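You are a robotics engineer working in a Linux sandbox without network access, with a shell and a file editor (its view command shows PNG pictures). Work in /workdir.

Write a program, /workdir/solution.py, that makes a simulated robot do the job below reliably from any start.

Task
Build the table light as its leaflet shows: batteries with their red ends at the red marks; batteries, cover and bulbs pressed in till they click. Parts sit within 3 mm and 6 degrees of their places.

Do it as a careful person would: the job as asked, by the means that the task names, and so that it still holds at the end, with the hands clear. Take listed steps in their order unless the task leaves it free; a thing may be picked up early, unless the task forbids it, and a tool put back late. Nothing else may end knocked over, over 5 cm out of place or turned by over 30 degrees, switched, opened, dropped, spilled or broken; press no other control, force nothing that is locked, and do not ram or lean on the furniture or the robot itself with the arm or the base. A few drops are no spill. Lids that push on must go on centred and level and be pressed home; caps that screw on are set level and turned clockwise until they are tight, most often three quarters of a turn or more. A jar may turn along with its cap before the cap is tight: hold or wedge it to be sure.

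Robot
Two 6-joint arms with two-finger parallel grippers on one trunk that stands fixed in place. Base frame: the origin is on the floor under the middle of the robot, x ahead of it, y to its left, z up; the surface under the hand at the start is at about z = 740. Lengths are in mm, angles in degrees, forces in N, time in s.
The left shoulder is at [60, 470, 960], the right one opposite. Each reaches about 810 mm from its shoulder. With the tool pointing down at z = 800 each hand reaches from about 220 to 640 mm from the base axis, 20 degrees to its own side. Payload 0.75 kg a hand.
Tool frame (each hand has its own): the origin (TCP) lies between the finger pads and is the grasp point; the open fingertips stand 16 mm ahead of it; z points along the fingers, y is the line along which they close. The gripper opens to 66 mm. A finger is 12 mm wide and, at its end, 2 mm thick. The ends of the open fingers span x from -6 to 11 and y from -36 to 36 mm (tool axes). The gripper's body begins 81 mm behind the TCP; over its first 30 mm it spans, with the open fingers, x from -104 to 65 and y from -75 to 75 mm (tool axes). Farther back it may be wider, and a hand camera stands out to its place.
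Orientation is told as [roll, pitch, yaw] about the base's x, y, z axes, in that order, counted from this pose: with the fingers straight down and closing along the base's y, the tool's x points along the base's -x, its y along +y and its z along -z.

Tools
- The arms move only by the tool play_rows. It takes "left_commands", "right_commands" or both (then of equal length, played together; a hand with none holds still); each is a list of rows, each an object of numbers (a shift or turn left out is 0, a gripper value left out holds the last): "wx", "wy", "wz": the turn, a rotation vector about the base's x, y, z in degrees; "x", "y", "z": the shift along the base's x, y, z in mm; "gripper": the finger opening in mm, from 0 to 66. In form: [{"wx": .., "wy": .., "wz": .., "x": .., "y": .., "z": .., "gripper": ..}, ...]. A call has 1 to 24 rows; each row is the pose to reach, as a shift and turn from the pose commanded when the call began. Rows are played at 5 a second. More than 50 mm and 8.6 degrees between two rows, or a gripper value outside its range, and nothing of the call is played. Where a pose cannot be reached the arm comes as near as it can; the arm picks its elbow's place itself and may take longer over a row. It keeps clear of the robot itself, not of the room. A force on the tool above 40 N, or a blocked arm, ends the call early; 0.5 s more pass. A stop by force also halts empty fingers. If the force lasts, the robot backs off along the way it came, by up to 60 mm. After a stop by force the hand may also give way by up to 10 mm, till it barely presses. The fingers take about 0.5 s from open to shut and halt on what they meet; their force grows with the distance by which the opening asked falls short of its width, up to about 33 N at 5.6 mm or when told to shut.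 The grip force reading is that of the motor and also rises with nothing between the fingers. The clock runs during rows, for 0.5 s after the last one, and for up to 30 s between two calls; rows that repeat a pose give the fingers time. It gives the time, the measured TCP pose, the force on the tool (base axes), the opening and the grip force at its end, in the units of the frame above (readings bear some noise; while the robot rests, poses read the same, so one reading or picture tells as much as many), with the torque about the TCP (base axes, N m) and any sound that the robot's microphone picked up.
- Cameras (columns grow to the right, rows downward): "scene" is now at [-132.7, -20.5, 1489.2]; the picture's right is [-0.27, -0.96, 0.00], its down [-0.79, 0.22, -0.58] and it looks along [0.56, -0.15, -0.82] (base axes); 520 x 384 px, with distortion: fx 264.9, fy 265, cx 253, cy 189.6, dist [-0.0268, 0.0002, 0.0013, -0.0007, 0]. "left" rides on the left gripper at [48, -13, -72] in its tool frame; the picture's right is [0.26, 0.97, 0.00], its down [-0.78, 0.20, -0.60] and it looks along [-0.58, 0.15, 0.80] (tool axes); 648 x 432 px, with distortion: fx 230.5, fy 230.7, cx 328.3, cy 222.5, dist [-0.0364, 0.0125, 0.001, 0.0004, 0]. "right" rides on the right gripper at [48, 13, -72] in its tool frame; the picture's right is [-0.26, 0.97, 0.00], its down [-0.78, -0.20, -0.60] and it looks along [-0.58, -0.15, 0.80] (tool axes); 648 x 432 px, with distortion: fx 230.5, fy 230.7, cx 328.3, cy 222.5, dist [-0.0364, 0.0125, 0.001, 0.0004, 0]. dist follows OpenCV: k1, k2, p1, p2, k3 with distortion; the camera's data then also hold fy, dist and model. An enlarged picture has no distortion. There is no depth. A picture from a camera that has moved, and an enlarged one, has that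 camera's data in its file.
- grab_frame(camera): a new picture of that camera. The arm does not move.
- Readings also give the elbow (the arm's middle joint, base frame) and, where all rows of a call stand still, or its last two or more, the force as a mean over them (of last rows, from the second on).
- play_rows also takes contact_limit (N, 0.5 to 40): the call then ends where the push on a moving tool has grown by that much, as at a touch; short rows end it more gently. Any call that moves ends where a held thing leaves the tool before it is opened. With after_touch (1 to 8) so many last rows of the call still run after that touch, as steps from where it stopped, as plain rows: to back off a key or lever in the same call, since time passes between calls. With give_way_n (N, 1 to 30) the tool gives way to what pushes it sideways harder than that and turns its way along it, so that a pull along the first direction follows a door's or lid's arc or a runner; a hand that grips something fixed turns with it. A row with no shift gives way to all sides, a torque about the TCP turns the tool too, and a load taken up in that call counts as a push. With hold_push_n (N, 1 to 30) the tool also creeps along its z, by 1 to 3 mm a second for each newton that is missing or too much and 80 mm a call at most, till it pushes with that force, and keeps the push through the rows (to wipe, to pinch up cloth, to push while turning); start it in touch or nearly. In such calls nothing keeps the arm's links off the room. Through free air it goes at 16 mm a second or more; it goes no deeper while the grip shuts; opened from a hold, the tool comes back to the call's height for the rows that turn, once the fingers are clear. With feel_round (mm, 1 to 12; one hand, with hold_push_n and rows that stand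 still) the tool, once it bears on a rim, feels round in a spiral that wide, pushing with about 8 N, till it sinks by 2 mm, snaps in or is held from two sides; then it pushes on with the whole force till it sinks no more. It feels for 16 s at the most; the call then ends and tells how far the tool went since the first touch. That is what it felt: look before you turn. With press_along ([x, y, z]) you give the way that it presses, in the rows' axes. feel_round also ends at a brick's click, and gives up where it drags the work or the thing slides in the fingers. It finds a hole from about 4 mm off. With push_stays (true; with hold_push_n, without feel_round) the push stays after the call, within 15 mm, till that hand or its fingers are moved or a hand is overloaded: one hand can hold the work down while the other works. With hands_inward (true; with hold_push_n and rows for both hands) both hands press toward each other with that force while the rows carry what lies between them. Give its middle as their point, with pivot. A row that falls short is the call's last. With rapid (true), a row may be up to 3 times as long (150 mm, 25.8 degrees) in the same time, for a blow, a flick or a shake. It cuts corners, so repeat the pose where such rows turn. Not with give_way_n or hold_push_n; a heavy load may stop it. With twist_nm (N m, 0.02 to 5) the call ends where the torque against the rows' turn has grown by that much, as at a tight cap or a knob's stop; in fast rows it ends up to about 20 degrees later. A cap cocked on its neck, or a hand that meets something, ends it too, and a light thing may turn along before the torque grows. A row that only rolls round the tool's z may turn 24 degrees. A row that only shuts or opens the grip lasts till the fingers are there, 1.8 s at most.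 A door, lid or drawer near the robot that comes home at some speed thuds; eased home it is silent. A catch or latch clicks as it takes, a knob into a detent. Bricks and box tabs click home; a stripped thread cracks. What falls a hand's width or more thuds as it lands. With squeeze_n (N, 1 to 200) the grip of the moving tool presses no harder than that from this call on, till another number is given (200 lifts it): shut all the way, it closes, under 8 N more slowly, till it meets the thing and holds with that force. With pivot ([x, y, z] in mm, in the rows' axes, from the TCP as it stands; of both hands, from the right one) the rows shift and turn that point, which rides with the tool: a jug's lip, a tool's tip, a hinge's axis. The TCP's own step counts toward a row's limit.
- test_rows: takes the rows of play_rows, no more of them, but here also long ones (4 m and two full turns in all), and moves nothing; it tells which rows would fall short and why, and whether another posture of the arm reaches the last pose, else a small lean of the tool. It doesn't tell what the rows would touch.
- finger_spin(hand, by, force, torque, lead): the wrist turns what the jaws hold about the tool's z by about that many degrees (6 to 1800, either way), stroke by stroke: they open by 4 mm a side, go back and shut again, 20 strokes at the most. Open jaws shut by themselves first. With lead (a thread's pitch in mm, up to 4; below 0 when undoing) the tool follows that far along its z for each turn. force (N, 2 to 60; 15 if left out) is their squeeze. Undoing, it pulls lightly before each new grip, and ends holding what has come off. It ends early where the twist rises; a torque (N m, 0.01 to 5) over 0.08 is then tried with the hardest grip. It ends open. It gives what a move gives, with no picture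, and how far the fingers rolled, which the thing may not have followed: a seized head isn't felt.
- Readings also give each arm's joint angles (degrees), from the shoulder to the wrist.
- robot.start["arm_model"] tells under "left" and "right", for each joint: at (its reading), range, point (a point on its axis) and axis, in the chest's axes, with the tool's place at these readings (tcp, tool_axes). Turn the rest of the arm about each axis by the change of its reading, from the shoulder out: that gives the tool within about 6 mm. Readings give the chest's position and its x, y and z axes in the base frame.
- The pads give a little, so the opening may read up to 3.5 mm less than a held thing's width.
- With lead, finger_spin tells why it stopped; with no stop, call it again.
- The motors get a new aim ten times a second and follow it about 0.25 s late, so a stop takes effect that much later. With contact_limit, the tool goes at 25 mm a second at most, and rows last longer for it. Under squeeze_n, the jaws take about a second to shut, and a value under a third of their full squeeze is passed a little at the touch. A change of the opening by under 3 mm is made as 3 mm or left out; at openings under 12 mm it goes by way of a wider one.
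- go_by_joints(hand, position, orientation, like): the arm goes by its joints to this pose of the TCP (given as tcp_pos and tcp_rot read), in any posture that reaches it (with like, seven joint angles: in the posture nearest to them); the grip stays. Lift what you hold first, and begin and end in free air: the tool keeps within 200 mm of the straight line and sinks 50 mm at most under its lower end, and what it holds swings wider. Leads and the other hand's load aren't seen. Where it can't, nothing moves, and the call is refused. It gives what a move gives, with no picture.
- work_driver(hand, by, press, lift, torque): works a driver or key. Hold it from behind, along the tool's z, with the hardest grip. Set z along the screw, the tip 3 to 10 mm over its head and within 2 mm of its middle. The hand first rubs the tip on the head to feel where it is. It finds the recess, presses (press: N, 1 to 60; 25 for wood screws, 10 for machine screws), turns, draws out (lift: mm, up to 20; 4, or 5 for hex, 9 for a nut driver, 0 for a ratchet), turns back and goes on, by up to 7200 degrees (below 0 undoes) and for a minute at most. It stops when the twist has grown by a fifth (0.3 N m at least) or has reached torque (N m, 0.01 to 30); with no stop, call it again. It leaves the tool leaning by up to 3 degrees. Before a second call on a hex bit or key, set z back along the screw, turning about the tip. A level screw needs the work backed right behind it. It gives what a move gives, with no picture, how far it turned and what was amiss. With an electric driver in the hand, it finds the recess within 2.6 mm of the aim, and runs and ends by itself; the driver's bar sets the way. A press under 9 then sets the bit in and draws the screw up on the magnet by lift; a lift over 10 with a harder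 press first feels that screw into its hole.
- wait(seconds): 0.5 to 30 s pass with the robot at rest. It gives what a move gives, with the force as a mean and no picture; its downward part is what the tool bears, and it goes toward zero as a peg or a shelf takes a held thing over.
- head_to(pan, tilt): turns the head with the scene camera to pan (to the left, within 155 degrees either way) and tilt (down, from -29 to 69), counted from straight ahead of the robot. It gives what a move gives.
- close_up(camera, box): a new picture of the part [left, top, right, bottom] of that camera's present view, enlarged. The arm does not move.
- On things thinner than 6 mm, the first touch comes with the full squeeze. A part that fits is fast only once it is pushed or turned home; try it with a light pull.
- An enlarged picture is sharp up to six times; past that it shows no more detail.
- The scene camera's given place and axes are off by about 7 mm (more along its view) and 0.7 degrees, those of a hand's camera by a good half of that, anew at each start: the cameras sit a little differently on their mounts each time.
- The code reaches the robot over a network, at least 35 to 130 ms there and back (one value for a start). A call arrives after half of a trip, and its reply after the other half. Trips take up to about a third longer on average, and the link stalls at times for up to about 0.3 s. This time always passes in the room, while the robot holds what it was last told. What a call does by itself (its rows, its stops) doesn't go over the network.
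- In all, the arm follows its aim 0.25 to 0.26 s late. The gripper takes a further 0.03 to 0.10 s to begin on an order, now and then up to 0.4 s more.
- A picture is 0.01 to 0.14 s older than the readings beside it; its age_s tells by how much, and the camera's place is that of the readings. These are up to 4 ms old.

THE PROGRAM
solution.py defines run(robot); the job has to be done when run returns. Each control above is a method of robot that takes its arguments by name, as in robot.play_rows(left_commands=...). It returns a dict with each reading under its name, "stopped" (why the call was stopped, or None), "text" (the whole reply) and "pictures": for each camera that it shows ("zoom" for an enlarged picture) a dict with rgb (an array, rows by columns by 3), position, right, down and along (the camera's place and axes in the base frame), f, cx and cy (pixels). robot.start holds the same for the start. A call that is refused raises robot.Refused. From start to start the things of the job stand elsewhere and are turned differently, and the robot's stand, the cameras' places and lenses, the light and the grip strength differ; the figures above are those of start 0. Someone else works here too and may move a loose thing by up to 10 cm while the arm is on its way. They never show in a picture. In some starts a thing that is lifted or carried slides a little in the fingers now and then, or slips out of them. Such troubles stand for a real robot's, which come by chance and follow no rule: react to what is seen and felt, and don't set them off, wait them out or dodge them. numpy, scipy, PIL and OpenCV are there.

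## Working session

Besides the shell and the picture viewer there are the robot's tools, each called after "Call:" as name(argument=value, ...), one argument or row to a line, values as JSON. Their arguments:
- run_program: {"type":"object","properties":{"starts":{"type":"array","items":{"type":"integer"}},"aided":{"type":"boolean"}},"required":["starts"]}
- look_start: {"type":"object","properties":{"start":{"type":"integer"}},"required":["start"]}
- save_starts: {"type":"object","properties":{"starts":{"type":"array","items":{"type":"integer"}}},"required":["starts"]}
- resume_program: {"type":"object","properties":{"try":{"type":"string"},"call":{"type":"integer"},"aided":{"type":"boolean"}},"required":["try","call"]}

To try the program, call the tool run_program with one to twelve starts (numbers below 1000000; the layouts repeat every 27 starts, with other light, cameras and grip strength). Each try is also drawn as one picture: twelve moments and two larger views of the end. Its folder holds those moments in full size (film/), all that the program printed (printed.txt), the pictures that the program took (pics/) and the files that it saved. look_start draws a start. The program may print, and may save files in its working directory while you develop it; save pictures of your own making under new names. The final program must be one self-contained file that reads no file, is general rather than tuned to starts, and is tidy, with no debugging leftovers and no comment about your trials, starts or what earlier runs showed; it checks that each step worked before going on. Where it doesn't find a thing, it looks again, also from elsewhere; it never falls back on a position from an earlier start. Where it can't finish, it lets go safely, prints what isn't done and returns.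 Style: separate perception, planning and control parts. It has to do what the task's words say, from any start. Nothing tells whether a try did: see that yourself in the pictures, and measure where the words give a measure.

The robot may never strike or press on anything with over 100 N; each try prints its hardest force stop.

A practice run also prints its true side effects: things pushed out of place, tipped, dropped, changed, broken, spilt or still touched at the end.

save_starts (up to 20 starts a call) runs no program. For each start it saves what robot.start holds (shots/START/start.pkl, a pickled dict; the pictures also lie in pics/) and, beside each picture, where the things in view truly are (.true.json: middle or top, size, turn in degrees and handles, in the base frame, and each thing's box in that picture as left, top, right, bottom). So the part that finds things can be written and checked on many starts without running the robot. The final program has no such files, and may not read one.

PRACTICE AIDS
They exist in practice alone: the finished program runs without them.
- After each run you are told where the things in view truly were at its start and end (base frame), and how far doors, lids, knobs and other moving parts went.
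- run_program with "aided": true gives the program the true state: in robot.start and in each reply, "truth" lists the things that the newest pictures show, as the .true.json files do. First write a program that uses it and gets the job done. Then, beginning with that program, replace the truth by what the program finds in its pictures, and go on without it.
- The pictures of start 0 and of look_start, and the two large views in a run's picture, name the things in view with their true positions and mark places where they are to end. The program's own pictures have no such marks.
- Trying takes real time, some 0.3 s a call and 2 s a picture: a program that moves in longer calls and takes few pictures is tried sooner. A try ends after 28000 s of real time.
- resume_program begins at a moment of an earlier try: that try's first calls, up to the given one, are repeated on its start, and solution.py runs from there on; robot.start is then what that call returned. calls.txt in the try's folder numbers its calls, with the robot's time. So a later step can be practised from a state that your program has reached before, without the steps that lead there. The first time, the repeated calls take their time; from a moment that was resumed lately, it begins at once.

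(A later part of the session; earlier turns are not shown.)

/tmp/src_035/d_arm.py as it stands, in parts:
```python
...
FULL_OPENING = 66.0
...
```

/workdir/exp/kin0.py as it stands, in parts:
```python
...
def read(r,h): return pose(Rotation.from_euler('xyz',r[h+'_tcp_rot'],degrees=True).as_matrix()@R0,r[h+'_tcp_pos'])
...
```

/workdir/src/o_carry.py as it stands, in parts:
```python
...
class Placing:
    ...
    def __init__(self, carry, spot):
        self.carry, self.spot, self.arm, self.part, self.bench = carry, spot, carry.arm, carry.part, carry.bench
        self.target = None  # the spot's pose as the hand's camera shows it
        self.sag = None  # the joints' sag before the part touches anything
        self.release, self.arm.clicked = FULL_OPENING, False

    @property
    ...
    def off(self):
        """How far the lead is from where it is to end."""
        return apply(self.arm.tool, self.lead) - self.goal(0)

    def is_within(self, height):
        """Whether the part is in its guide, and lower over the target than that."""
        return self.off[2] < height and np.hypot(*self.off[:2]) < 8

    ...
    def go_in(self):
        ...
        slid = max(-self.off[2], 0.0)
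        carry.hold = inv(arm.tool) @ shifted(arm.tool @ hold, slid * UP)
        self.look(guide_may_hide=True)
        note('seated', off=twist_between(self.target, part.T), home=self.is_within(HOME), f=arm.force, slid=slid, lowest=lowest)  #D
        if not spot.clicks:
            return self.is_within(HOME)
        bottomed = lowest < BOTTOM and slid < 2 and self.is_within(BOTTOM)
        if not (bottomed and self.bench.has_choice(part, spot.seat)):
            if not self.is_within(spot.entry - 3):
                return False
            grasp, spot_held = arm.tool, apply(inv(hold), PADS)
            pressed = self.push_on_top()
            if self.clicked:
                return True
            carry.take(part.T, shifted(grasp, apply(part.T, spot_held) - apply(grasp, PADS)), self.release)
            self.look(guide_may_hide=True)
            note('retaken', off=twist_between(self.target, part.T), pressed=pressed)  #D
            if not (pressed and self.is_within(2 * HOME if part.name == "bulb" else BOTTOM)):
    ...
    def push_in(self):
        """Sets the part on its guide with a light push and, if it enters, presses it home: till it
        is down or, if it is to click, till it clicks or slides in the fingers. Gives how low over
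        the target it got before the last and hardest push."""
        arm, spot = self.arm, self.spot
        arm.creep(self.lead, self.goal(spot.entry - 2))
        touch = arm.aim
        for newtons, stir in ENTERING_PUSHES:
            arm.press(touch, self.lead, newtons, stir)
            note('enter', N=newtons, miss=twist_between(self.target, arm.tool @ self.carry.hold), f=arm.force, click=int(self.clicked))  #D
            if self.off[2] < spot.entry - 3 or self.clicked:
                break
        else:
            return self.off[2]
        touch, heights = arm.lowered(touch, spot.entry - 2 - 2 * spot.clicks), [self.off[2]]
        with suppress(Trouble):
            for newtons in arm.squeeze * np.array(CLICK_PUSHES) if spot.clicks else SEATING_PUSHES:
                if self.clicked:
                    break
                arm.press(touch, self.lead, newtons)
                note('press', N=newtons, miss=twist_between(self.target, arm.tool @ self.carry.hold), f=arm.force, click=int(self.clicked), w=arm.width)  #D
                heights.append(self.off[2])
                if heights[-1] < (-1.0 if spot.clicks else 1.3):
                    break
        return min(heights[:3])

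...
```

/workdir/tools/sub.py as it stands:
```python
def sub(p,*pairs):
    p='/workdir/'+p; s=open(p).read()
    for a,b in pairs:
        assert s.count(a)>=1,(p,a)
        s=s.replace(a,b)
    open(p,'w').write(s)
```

```bash
cd /workdir && cat src/p_build.py src/n_scout.py
```

```text
# ======================================================================================
# Control, part 5: the job
# ======================================================================================

MOST_FUTILE_MOVES = 14  # in a row, without one more seat filled


class Builder:
    """Works through the leaflet's steps."""

    def __init__(self, robot):
        self.crew = Crew(robot)
        self.scout = Scout(self.crew)
        self.steps, self.planner, self.bench = [], None, None

    def prepare(self):
        self.steps = self.scout.survey()
        self.bench = self.scout.bench
        self.planner = Planner(self.crew.arms, self.bench, self.steps)

    def build(self):
        """Works on the first step that is not done, and looks the work over as each step ends."""
        least, futile, upset = len(self.bench.seats), 0, False
        while futile < MOST_FUTILE_MOVES:
            seats = next(filter(None, ([seat for seat in step if seat.part is None] for step in self.steps)), None)
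            if seats is None:
                return
            checkpoint(self)  #D
            try:
                if upset:
                    self.start_afresh()
                self.work_on(seats)
                if all(seat.part for seat in seats):
                    self.scout.look_over()
                upset = False
            except Trouble as trouble:
                print(trouble)
                note('TROUBLE', why='UPSET ' + str(trouble))  #D
                futile, upset = futile + 3, True
            left = sum(seat.part is None for seat in self.bench.seats)
            least, futile = min(least, left), (futile + 1) * (left >= least)
        raise Trouble("too many attempts")

    def start_afresh(self):
        """Empties the hands and maps the bench anew."""
        for arm in self.crew.arms:
            self.crew.retire(arm, self.bench)
        self.scout.take_stock()

    def work_on(self, seats):
        """Makes one move toward filling the seats, or recovers from its failure."""
        carry = Carry(self.crew, self.planner, self.choose(seats))
        move = carry.move  #D
        note('MOVE', part=move.part.name, at=move.part.centre.round(), arm=move.arm.hand, cost=move.cost, to=move.spot.T[:3, 3].round(), seat=bool(move.spot.seat))  #D
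        try:
            carry.pick()
        except Trouble as trouble:
            if not carry.holding:
                return self.recover(carry, trouble)
        self.deliver(carry)
        self.crew.back_off(carry.arm)

    def choose(self, seats):
        """The next move; where there is none, the bench is looked over and rearranged for one."""
        planner = self.planner
        self.place_base()
        for looks_left in (2, 1, 0):
            move = seats[0].name != "bulb" and planner.securing_move()
            move = move or planner.next_move(seats) or planner.next_move(seats, leeway=2.5)
            if not move and self.move_base(planner.best_drag(1.0, urgent=seats)):
                move = planner.next_move(seats)
            move = move or next(filter(None, map(planner.clearing_move, planner.in_the_way(seats))), None)
            if move:
                return move
            if looks_left:
                self.scout.take_stock()
                self.place_base()
        raise Trouble(f"no way is found to bring a {seats[0].name} to its place")

    def deliver(self, carry):
        """Puts a held part where it is to go, or else where it can wait."""
        spot, searches, shifted_base = carry.move.spot, 2, False
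        for _ in range(10):
            try:
                if shifted_base:
                    self.scout.look_over()
                    if spot.guide not in self.bench.sight_blockers():
                        raise Trouble(f"the {spot.guide.name} is gone")
                return Placing(carry, spot).carry_out()
            except Trouble as trouble:
                if not carry.holding:
                    return self.recover(carry, trouble)
                print(trouble)
                note('TROUBLE', why=str(trouble))  #D
                self.crew.back_off(carry.arm)
                if not isinstance(trouble, Misfit):
                    carry.arm.misses.append(carry.aimed)
                shifted_base = isinstance(trouble, Lost) and spot.seat is not None and searches > 0
                searches -= shifted_base
                if not shifted_base:
                    held = carry.arm, carry.part, carry.grip
                    spot = (isinstance(trouble, Misfit) and self.planner.seat_for(*held)
                            or self.planner.rest_for(*held, but=spot) or carry.origin)
        raise Trouble(f"{carry.part.name}: it cannot be put down")

    def recover(self, carry, trouble):
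        """Frees the empty hand, and finds out what has become of its part."""
        print(trouble)
        note('TROUBLE', why=str(trouble))  #D
        arm = carry.arm
        if arm.load is not None:
            carry.part.T, arm.load = arm.tool @ carry.hold, None
        self.crew.back_off(arm)
        if self.bench.is_seated(carry.part):
            return
        if not isinstance(trouble, Lost):
            arm.misses.append(carry.aimed)
        if isinstance(trouble, Blocked) or not isinstance(trouble, Lost) and self.scout.finds(carry.part):
            self.scout.look_over()
        else:
            self.scout.seek(carry.part)

    def place_base(self):
        """Draws the base to where the arms can work on it, unless it has been found fit there."""
        for _ in range(4):
            if self.planner.base_is_settled() or not self.move_base(self.planner.best_drag(4.0)):
                return

    def move_base(self, plan):
        """Drags the base by the plan and finds it again; tells whether there was a plan."""
        if plan is None:
            return False
        arm, grip, path = plan
        try:
            self.drag(arm, grip, path)
        except Trouble as trouble:
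            print(trouble)
            note('TROUBLE', why=str(trouble))  #D
            arm.misses.append(path[0] @ grip.T)
            arm.set_opening(grip.width + 10)
            self.crew.back_off(arm)
        self.scout.look_over()
        return True

    def drag(self, arm, grip, path):
        crew, bench, opening = self.crew, self.bench, grip.width + 10
        crew.travel(arm, arm.posture_for(shifted(path[0] @ grip.T, HOVER * UP)), bench.obstacles(), FULL_OPENING)
        view = crew.eyes.from_hand(arm, apply(bench.base.T, bench.base.corners), 0.55)
        seen = gauge_guide(bench.base, view, bench.parts)
        note('dragfrom', view, [Thing('base', bench.base.shape, seen.T)], share=seen.share, d=twist_between(bench.base.T, seen.T), at=flat_place(path[0]), to=flat_place(path[-1]))  #D
        if seen.share < 0.6:
            raise Lost("base: not found where it was")
        sag = take_hold(arm, seen.T @ grip.T, grip, opening)
        level = shifted(path, (seen.T[2, 3] - TABLE_Z) * UP) @ grip.T
        arm.follow(list(arm.posture_for(level[2::2])), speed=18)
        note('dragged', off=twist_between(level[-1], arm.tool), f=arm.force, w=arm.width)  #D
        arm.relax(sag)
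        bench.move_base(arm.tool @ inv(grip.T))
        arm.set_opening(opening)
        arm.glide(shifted(arm.tool, HOVER * UP), 9, sag)

    def finish(self):
        """Lets go of what is still held, clears the hands and tells what is not done."""
        if self.bench:
            for arm in self.crew.arms:
                try:
                    self.crew.retire(arm, self.bench)
                except Trouble as trouble:
                    print(f"The {arm.hand} hand could not be parked: {trouble}")
        open_seats = [seat.name for step in self.steps for seat in step if seat.part is None]
        open_seats += [f"the click of a {seat.name}" for step in self.steps for seat in step if seat.mute]
        if not self.steps or open_seats:
            print("Not done:", ", ".join(open_seats) or "the whole light")
        else:
            print("The light is built.")


def run(robot):
    builder = Builder(robot)
    try:
        builder.prepare()
        builder.build()
    except Exception as fault:
        print("Stopped:", fault)
        import traceback; traceback.print_exc() if not isinstance(fault, Trouble) else None  #D
    builder.finish()


# ======================================================================================
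# Control, part 2: looking round the bench
# ======================================================================================

ROOF = block("roof", (150, 760), (-700, 700), (700, 882))
# Where a hand looks at its side of the bench: (x from the middle of the mat, distance, lean).
SIDE_STOPS = [(0, 330, 20), (110, 290, 30), (-130, 290, 30), (0, 300, 35)]
BASE_STOPS = [(260, 45), (230, 55)]
HEAD_POSES = [(0, 52), (-7, 47), (7, 57)]


class Crew:
    """Both arms and the cameras. One arm works at a time, while the other is parked."""

    def __init__(self, robot):
        self.calibration = Calibration()
        self.eyes = Eyes(robot, self.calibration)
        self.arms = [Arm(robot, hand, self.calibration) for hand in SIDE]

    def travel(self, arm, goal, things, opening=None):
        self.park(things, but=arm)
        way, room = route(arm, goal, things, max(arm.width, opening or 0), arm.load)
        note('travel', goal=goal.round(), room=room, n=len(way)) if room < 3 else None  #D
        arm.follow(way, opening, speed=90 if arm.load is None else 44, rest=3)
        note('~travel', hand=arm.hand, q=arm.q, goal=goal, lag=arm.aim - arm.q, slack=arm.slack)  #D

    def park(self, things, but=None):
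        for arm in self.arms:
            goal, speed = (PARKED, 90) if arm.load is None else (READY, 44)
            if arm is not but and np.abs(arm.q - goal).max() > 10:
                arm.follow(route(arm, goal, things, arm.width, arm.load)[0], speed=speed)

    def back_off(self, arm):
        """After a stop, lifts the hand clear and makes sure of its aim again."""
        for _ in range(3):
            if arm.astray:
                with suppress(Trouble):
                    arm.follow([raised(arm, arm.q, np.clip(TABLE_Z + 190 - arm.tool[2, 3], 25, 110))], speed=20)
                    arm.reset_to(raised(arm, arm.q, 8))

    def retire(self, arm, bench):
        """Parks an arm; what it still holds is set down on its mat first."""
        self.back_off(arm)
        if arm.load is not None:
            mat = bench.tray if arm.hand == "left" else bench.mat
            load = apply(arm.tool, arm.load)
            above = shifted(arm.tool, apply(mat.T, (-90, -115, 60)) - (*load.mean(axis=0)[:2], load[:, 2].min()))
            self.travel(arm, arm.posture_for(above), bench.obstacles())
            arm.glide(shifted(above, -50 * UP), 8)
            arm.set_opening(FULL_OPENING)
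            arm.load = None
        self.park(bench.obstacles(), but=next(other for other in self.arms if other is not arm))


class Scout:
    """Finds out what is where."""

    def __init__(self, crew):
        self.crew, self.calibration, self.eyes = crew, crew.calibration, crew.eyes
        self.bench, self.marks, self.views = None, [], []

    def survey(self):
        """Maps the bench, calibrates the arms on it and reads the leaflet; gives the leaflet's steps."""
        for arm in self.crew.arms:
            arm.reset_to(PARKED)
        steps = None
        for pan, tilt in HEAD_POSES:
            self.eyes.aim_head(pan, tilt)
            if self.bench is None:
                self._map_bench()
            if self.bench is not None:
                steps = self._read_leaflet()
            if steps:
                break
        else:
            raise Trouble("the base, the mats or the leaflet cannot be made out")
        self.bench.seats = [seat for step in steps for seat in step]
        self._tour(self.crew.arms, calibrating=True)
        self.marks = []
        self._search()
        Search(self.bench, self.views[:1]).find_clutter()
        return steps

    def _map_bench(self):
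        view = self.eyes.overview()
        found = [find_base(view, BASE)]
        if found[0][0] is None:
            return
        y, aside = found[0][0].T[1, 3], np.arange(190, 350, 60)
        found += [find_mat(view, "tray", TRAY, y + aside), find_mat(view, "mat", MAT, y - aside)]
        wide = self.eyes.from_head([(x, y, z) for x, z in ((590, TABLE_Z), (900, 1020)) for y in (-420, 400)])
        leaflet, leaflet_fit = find_leaflet(wide)
        note('wide', wide, [leaflet] if leaflet else [])  #D
        if leaflet is None or any(thing is None for thing, _ in found):
            return
        for thing, fit in found:
            self.calibration.add_landmark(thing.name, thing.T)
            self.calibration.sight(view, thing.name, fit)
        self.calibration.solve()
        self.marks, self.views = [thing for thing, _ in found], [view]
        self.bench = Bench(*self.marks, leaflet)
        self.leaflet_seen = (wide, inv(wide.T) @ leaflet_fit.T)

    def _read_leaflet(self):
        wide, seen = self.leaflet_seen
        leaflet = self.bench.leaflet
        leaflet.T = self.calibration.camera(wide.source) @ seen
        view = self.eyes.from_head(apply(leaflet.T, [(0, y, z) for y in (-215, 215) for z in (-5, 300)]))
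        leaflet.T = track(leaflet, [view], (), spread(4, 4, 4, 0.5, 0.5, 1)).T
        self.leaflet_seen = (view, inv(view.T) @ leaflet.T)
        reading = read_leaflet(view, leaflet)
        note('leaflet', view, [leaflet], reading=reading)  #D
        return reading and building_steps(*reading)

    def _side_of(self, arm):
        """The mat on an arm's side, and spots all over the ground where parts of that side may be."""
        mat, ys = (self.bench.tray, (-240, 201)) if arm.hand == "left" else (self.bench.mat, (-160, 201))
        return mat, apply(mat.T, [(x, y, 10) for x in range(-200, 201, 40) for y in range(*ys, 40)])

    def _cover(self, views, spots):
        """How well the views show each spot; each steep view adds 1."""
        return sum((view.shows(spots) * np.clip((unit(view.eye - spots)[:, 2] - 0.6) / 0.3, 0, 1)
                    for view in views if view.source[0] != "scene"), np.zeros(len(spots)))

    def _tour(self, arms, calibrating=False):
        for arm in arms:
            mat = self._side_of(arm)[0]
            for k, (x, distance, lean) in enumerate(SIDE_STOPS):
                self.look_at(arm, apply(mat.T, (x, 0, 15)), distance, lean, mat, calibrating)
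                if calibrating and k == 0:
                    self._sight_fingers(arm, mat)
                if calibrating and k % 2 == 0:
                    self.look_at(arm, self.bench.base.centre, *BASE_STOPS[k // 2], self.bench.base, True)

    def _sight_fingers(self, arm, mat):
        """Finds where the hand's camera sits, by how its fingers show against the bright mat."""
        ends = [(x, y, z) for x in (-15, 18) for y in (-52, 52) for z in (-14, 20)]
        q = np.vstack([self._viewpoints(arm, apply(mat.T, (x, y, 0)), 235, 40)
                       for x in (-70, 0, 70) for y in (-60, 60)])
        eyes = (arm.tool_at(q) @ arm.mount)[:, None, :3, 3]
        rays = apply(arm.tool_at(q), JAWS.marks[::10, :3]) - eyes
        behind = eyes + rays * (eyes[..., 2:] - TABLE_Z) / np.maximum(-rays[..., 2:], 1)
        costs = outside_by(np.abs(apply(inv(mat.T), behind)[..., :2]) - (150, 105)).clip(0).mean(axis=1)
        views = []
        for _ in range(4):
            best = q[(costs + np.abs(q - arm.q).max(axis=1) / 40).argmin()]
            costs += 25 * np.exp(-np.abs(q - best).max(axis=1) / 30)
            self.crew.travel(arm, best, self.ceiling, FULL_OPENING)
            views.append(self.eyes.from_hand(arm, apply(arm.tool, ends)))
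            fit = find_fingers(views, arm.said_mount)
            note('fingers', views[-1], share=fit.share, n=fit.count, off=twist_between(np.eye(4), fit.T))  #D
            if fit.share > 0.98 - 0.04 * len(views) and len(views) > 1:
                break
        self.calibration.sight_fingers(arm.hand, arm.said_mount, fit)

    @property
    def ceiling(self):
        """What a hand keeps clear of while it looks round."""
        return [ROOF, TRUNK, Thing("leaflet", LEAFLET, self.bench.leaflet.T, berth=25.0)]

    def _viewpoints(self, arm, target, distance, lean):
        q = np.vstack([viewpoints(arm, target, distance * k, lean) for k in (1, 1.25)])
        return q[arm_gaps(arm, q, FULL_OPENING, self.ceiling).min(axis=1) > 0] if len(q) else q

    def look_at(self, arm, target, distance, lean, mark=None, calibrating=False):
        """Takes a view of the target from above; None if the arm finds no place for that."""
        bench, calibration = self.bench, self.calibration
        q = self._viewpoints(arm, target, distance, lean)
        if not len(q):
            return None
        spots = apply(mark.T, mark.corners) if mark is bench.base else self._side_of(arm)[1]
        spots = spots if mark else target + 50 * directions(20) * [1, 1, 0.3]
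        eyes = (arm.tool_at(q) @ arm.mount)[:, None, :3, 3]
        cover = in_sight(arm, q, spots, FULL_OPENING) * np.clip((unit(eyes - spots)[..., 2] - 0.6) / 0.3, 0, 1)
        score = (3 if mark is bench.base else 20) * (cover * 0.3 ** self._cover(self.views, spots)).mean(axis=1)
        score -= np.abs(q - arm.q).max(axis=1) / 100
        if calibrating:
            score += [calibration.gain((arm.hand, each, forward(arm.hand, each) @ arm.said_mount), target, mark.name)
                      for each in q]
        self.crew.travel(arm, q[score.argmax()], self.ceiling, FULL_OPENING)
        view = self.eyes.from_hand(arm, np.vstack([target, spots[in_sight(arm, arm.q[None], spots, FULL_OPENING)[0]]]), 0.55)
        sighted = [self._sight(view, thing) for thing in sorted(self.marks, key=lambda thing: thing is not mark)]
        note('tour', view, self.marks, hand=arm.hand, q=arm.q.round(), ok=sighted)  #D
        if any(sighted) or not calibrating:
            self.views.append(view)
        return view

    def _sight(self, view, mark):
        """Betters the calibration by a landmark, if the view shows enough of it."""
        calibration = self.calibration
        if len(visible_edges(view, mark.shape, mark.T)) < 50 or view.scale(mark.centre) < 0.7:
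            return False
        doubt = 2 * calibration.doubt(view.source, mark.centre, mark.name)
        fit = align(mark, [view], (), doubt + spread(3, 3, 3, 1, 1, 1), 2, track(mark, [view], (), doubt).T)
        if fit.share < 0.6 or fit.count < 50:
            return False
        calibration.sight(view, mark.name, fit)
        calibration.solve()
        for thing in self.marks:
            thing.T = calibration.landmark(thing.name)
        for each in (view, *self.views):
            each.T = calibration.camera(each.source)
        leaflet_view, seen = self.leaflet_seen
        self.bench.leaflet.T = calibration.camera(leaflet_view.source) @ seen
        return True

    def _search(self, rounds=3):
        """Finds the loose parts in the views, and looks again where some are missing or doubtful."""
        bench, checked = self.bench, []
        for more in range(rounds, -1, -1):
            bench.parts = [part for part in bench.parts if part not in bench.loose or part.credit > TRUSTED
                           or not self._cover(self.views, part.centre[None])[0]]
            search = Search(bench, self.views)
            if "cover" in bench.missing():
                search.find_cover()
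            for name in sorted(set(bench.missing()) & set(KINDS), key=lambda name: -KINDS[name].stencils[0].shape.radius):
                search.find(KINDS[name], bench.missing()[name])
            for part in bench.loose:
                bench.settle(part)
            doubtful = [part.centre for part in bench.loose if part.credit <= TRUSTED
                        and all(np.linalg.norm(part.centre - point) > 25 for point in checked)]
            note('search', missing=bench.missing(), doubtful=' '.join(f'{p.name[:6]}{p.centre[:2].round()}{p.credit:.2f}' for p in bench.loose if p.credit <= .55))  #D
            if not more or not (doubtful or bench.missing()):
                break
            for point in doubtful[:3]:
                checked.append(point)
                self._look_closer(point)
            for arm in self._arms_for(bench.missing()):
                spots = self._side_of(arm)[1]
                for _ in range(2):
                    nearby = np.linalg.norm(spots[:, None] - spots, axis=2) < 70
                    self._look_closer(spots[(nearby @ 0.2 ** self._cover(self.views, spots)).argmax()])

    def _arms_for(self, names):
        hands = {"right" if name == "cover" or "shade" in name else "left" for name in names}
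        return [arm for arm in self.crew.arms if arm.hand in hands]

    def _look_closer(self, point):
        """A view of the point from the nearer empty hand that can take one, or None."""
        arms = sorted(self.crew.arms, key=lambda arm: np.linalg.norm(SHOULDER[arm.hand] - point))
        return next(filter(None, (self.look_at(arm, point, 230, 45) for arm in arms if arm.load is None)), None)

    def finds(self, part):
        """Whether a closer look shows the part about where it is on the map."""
        view = self._look_closer(part.centre)
        return view is not None and gauge_loose(part, view, self.bench)

    def seek(self, lost):
        """Seeks a part that is not where it was: round there first, then all over the bench."""
        bench, known = self.bench, self.bench.loose
        self.views = [self._find_fixtures()]
        bench.forget(lost)
        self._check_seats(self.views[0])
        if lost.name in bench.missing():
            self._look_closer(np.r_[lost.centre[:2], TABLE_Z + 15])
            self._search(rounds=1)
        if lost.name in bench.missing() or any(part.credit <= TRUSTED for part in bench.loose if part not in known):
            self.take_stock()
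        for part in bench.loose:
            if part.shape is lost.shape and np.linalg.norm(part.centre - lost.centre) < 12:
                part.credit, part.refusals = FOUND_AGAIN, lost.refusals

    def take_stock(self):
        """Forgets the loose parts, and finds everything afresh."""
        bench = self.bench
        self.views = [self._find_fixtures()]
        bench.parts = bench.riders
        self._check_seats(self.views[0])
        self._tour(self._arms_for(bench.missing()))
        self._search()

    def look_over(self):
        """Finds the base and the mats again, and checks what is on the base."""
        self._check_seats(self._find_fixtures())

    def _find_fixtures(self):
        """Brings the base and the mats on the map to where an overview shows them; gives that."""
        bench = self.bench
        self.crew.park(bench.obstacles())
        for pan, tilt in HEAD_POSES:
            self.eyes.aim_head(pan, tilt)
            view = self.eyes.overview()
            fit = refind_base(view, Joined([bench.base, *bench.riders]), bench.base.T)
            note('base', view, [Thing('base', Joined([bench.base, *bench.riders]), fit.T)], share=fit.share, place=flat_place(fit.T)) if fit else None  #D
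            if fit:
                bench.move_base(on_table(view, fit.T))
                for mat in (bench.tray, bench.mat):
                    fit = refind_mat(view, mat)
                    note('mat', name=mat.name, share=fit and fit.share, d=fit and flat_place(on_table(view, fit.T)) - flat_place(mat.T)) if not fit or np.linalg.norm(twist_between(mat.T, on_table(view, fit.T))) > 1.5 else None  #D
                    if fit:
                        bench.move_mat(mat, on_table(view, fit.T))
                return view
        raise Trouble("the base cannot be found")

    def _check_seats(self, view):
        """Puts the map right where a lost part stands in a seat or a rack, or where one has left its seat."""
        bench = self.bench
        for seat in bench.seats:
            if not seat.part and seat.name in set(bench.missing()) & set(KINDS) and not (seat.on and not seat.on.part):
                part = Thing(seat.name, seat.shape, shifted(bench.base.T @ seat.T, 2 * seat.clicks * UP))
                if stands_there(part, view, bench):
                    bench.parts.append(part)
                    if not seat.clicks:
                        bench.seat(part, seat)
        for hole in SMALL_RACK_HOLES:
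            part = Thing("bulb", BULB, pose(p=apply(bench.tray.T, hole) - PIN * UP))
            if "bulb" in bench.missing() and bench.has_room_for(part) and stands_there(part, view, bench):
                bench.parts.append(part)
        for seat in reversed(bench.seats):
            if seat.part and not seat.clicks:
                fit = gauge_seated(seat.part, view, bench)
                note('check', name=seat.name, share=fit.share, n=fit.count) if fit.share < .65 else None  #D
                if fit.count > 45 and fit.share < 0.4 and not self.finds(seat.part):
                    print(f"A {seat.name} has left its place.")
                    bench.forget(seat.part)
        bench.move_base(bench.base.T)
```

```bash
cd /workdir && cat > /tmp/e.py <<'E'
exec(open('/workdir/tools/sub.py').read())
sub('src/o_carry.py',
("""        self.release, self.arm.clicked = FULL_OPENING, False
""","""        self.inside = spot.entry - 3  # the height over the target below which the part is in its guide
        self.release, self.arm.clicked = FULL_OPENING, False
"""),
("""            if not self.is_within(spot.entry - 3):
""","""            if not self.is_within(self.inside):
"""),
("""            if self.off[2] < spot.entry - 3 or self.clicked:
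                break
        else:
            return self.off[2]
""","""            if self.off[2] < self.inside or self.clicked:
                break
        else:
            if self.part.name == "bulb" and self.off[2] < spot.entry + 4.5:  # the rim is felt higher than it is seen
                self.inside = max(self.inside, min(self.off[2] - 4, spot.entry - 1.3))
            return self.off[2]
"""))
E
python3 /tmp/e.py && grep -n "class Spot" -A32 src/k_plan.py && MAXBAD=12 tools/build.sh 4800 && echo built; ls runs | head -80 | tr '\n' ' '
```

```text
177:class Spot:
178-    """Where to put a part: a pose, the thing whose sight guides it there, if any, and the heights
179-    as for a seat."""
180-
181-    def __init__(self, T, guide=None, entry=0.0, clear=0.0, seat=None):
182-        self.guide, self.entry, self.clear, self.seat = guide, entry, clear, seat
183-        self.local, self.hover = inv(guide.T) @ T if guide else T, clear + 28.0
184-        self.clicks, self.tolerance = (seat.clicks, seat.tolerance) if seat else (False, 0.5)
185-
186-    @property
187-    def T(self):
188-        return self.guide.T @ self.local if self.guide else self.local
189-
190-
191-class Move:
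192-    """A part's way to a spot: the arm, its grip, and the tool's pose and opening at the pick.
193-    Onward tells what each grip in each arm would cost from there on."""
194-
195-    def __init__(self, cost, arm, part, grip, tool, opening, spot, onward):
196-        self.cost, self.arm, self.part, self.spot, self.onward = cost, arm, part, spot, onward
197-        self.grip, self.tool, self.opening = grip, tool, opening
198-
199-
200-class Planner:
201-    """Chooses arms, grips and spots."""
202-
203-    def __init__(self, arms, bench, steps):
204-        self.arms, self.bench, self.base_weighed = list(arms), bench, None
205-        self.approaches = approaches(steps)
206-
207-    def spot_of(self, seat):
208-        guide = seat.on.part if seat.on else self.bench.base
209-        return Spot(self.bench.base.T @ seat.T, guide, seat.entry, seat.clear, seat)
built
003_start0 004_start0 005_start0 005_start1 005_start2 005_start3 006_start1 006_start6 006_start9 007_start1 007_start6 007_start9 008_start3 009_start25 010_start25 011_start0 011_start1 011_start3 012_start0 013_start1 013_start10 013_start11 013_start13 013_start2 013_start3 013_start4 013_start5 013_start6 013_start7 013_start8 013_start9 014_start8 015_start8 016_start8 017_start8 018_start8 019_start8 020_start8 021_start8 022_start8 023_start8 024_start8 025_start8 026_start8 027_start1 027_start12 027_start15 027_start20 027_start3 027_start7 028_start0 028_start10 028_start11 028_start13 028_start14 028_start16 028_start17 028_start18 028_start19 028_start2 028_start21 028_start4 029_start14 030_start22 030_start23 030_start24 030_start26 030_start27 030_start29 030_start31 030_start40 030_start41 030_start43 030_start44 030_start45 031_start22 032_start28 032_start30 032_start32 032_start34 
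```

```bash
cd /workdir && du -sh runs/035_start75/* | tail -12; for d in runs/00[3-9]_* runs/01* runs/02* runs/030* runs/031* runs/032*; do rm -rf $d/dbg $d/pics $d/film; done; df -h . | tail -1
```

```text
32K	runs/035_start75/calls.txt
711M	runs/035_start75/dbg
2.6M	runs/035_start75/film
1.3M	runs/035_start75/film.png
56K	runs/035_start75/log.txt
174M	runs/035_start75/pics
4.0K	runs/035_start75/printed.txt
176K	runs/035_start75/solution.py
/dev/vda        252G   25G   58G  30% /
```

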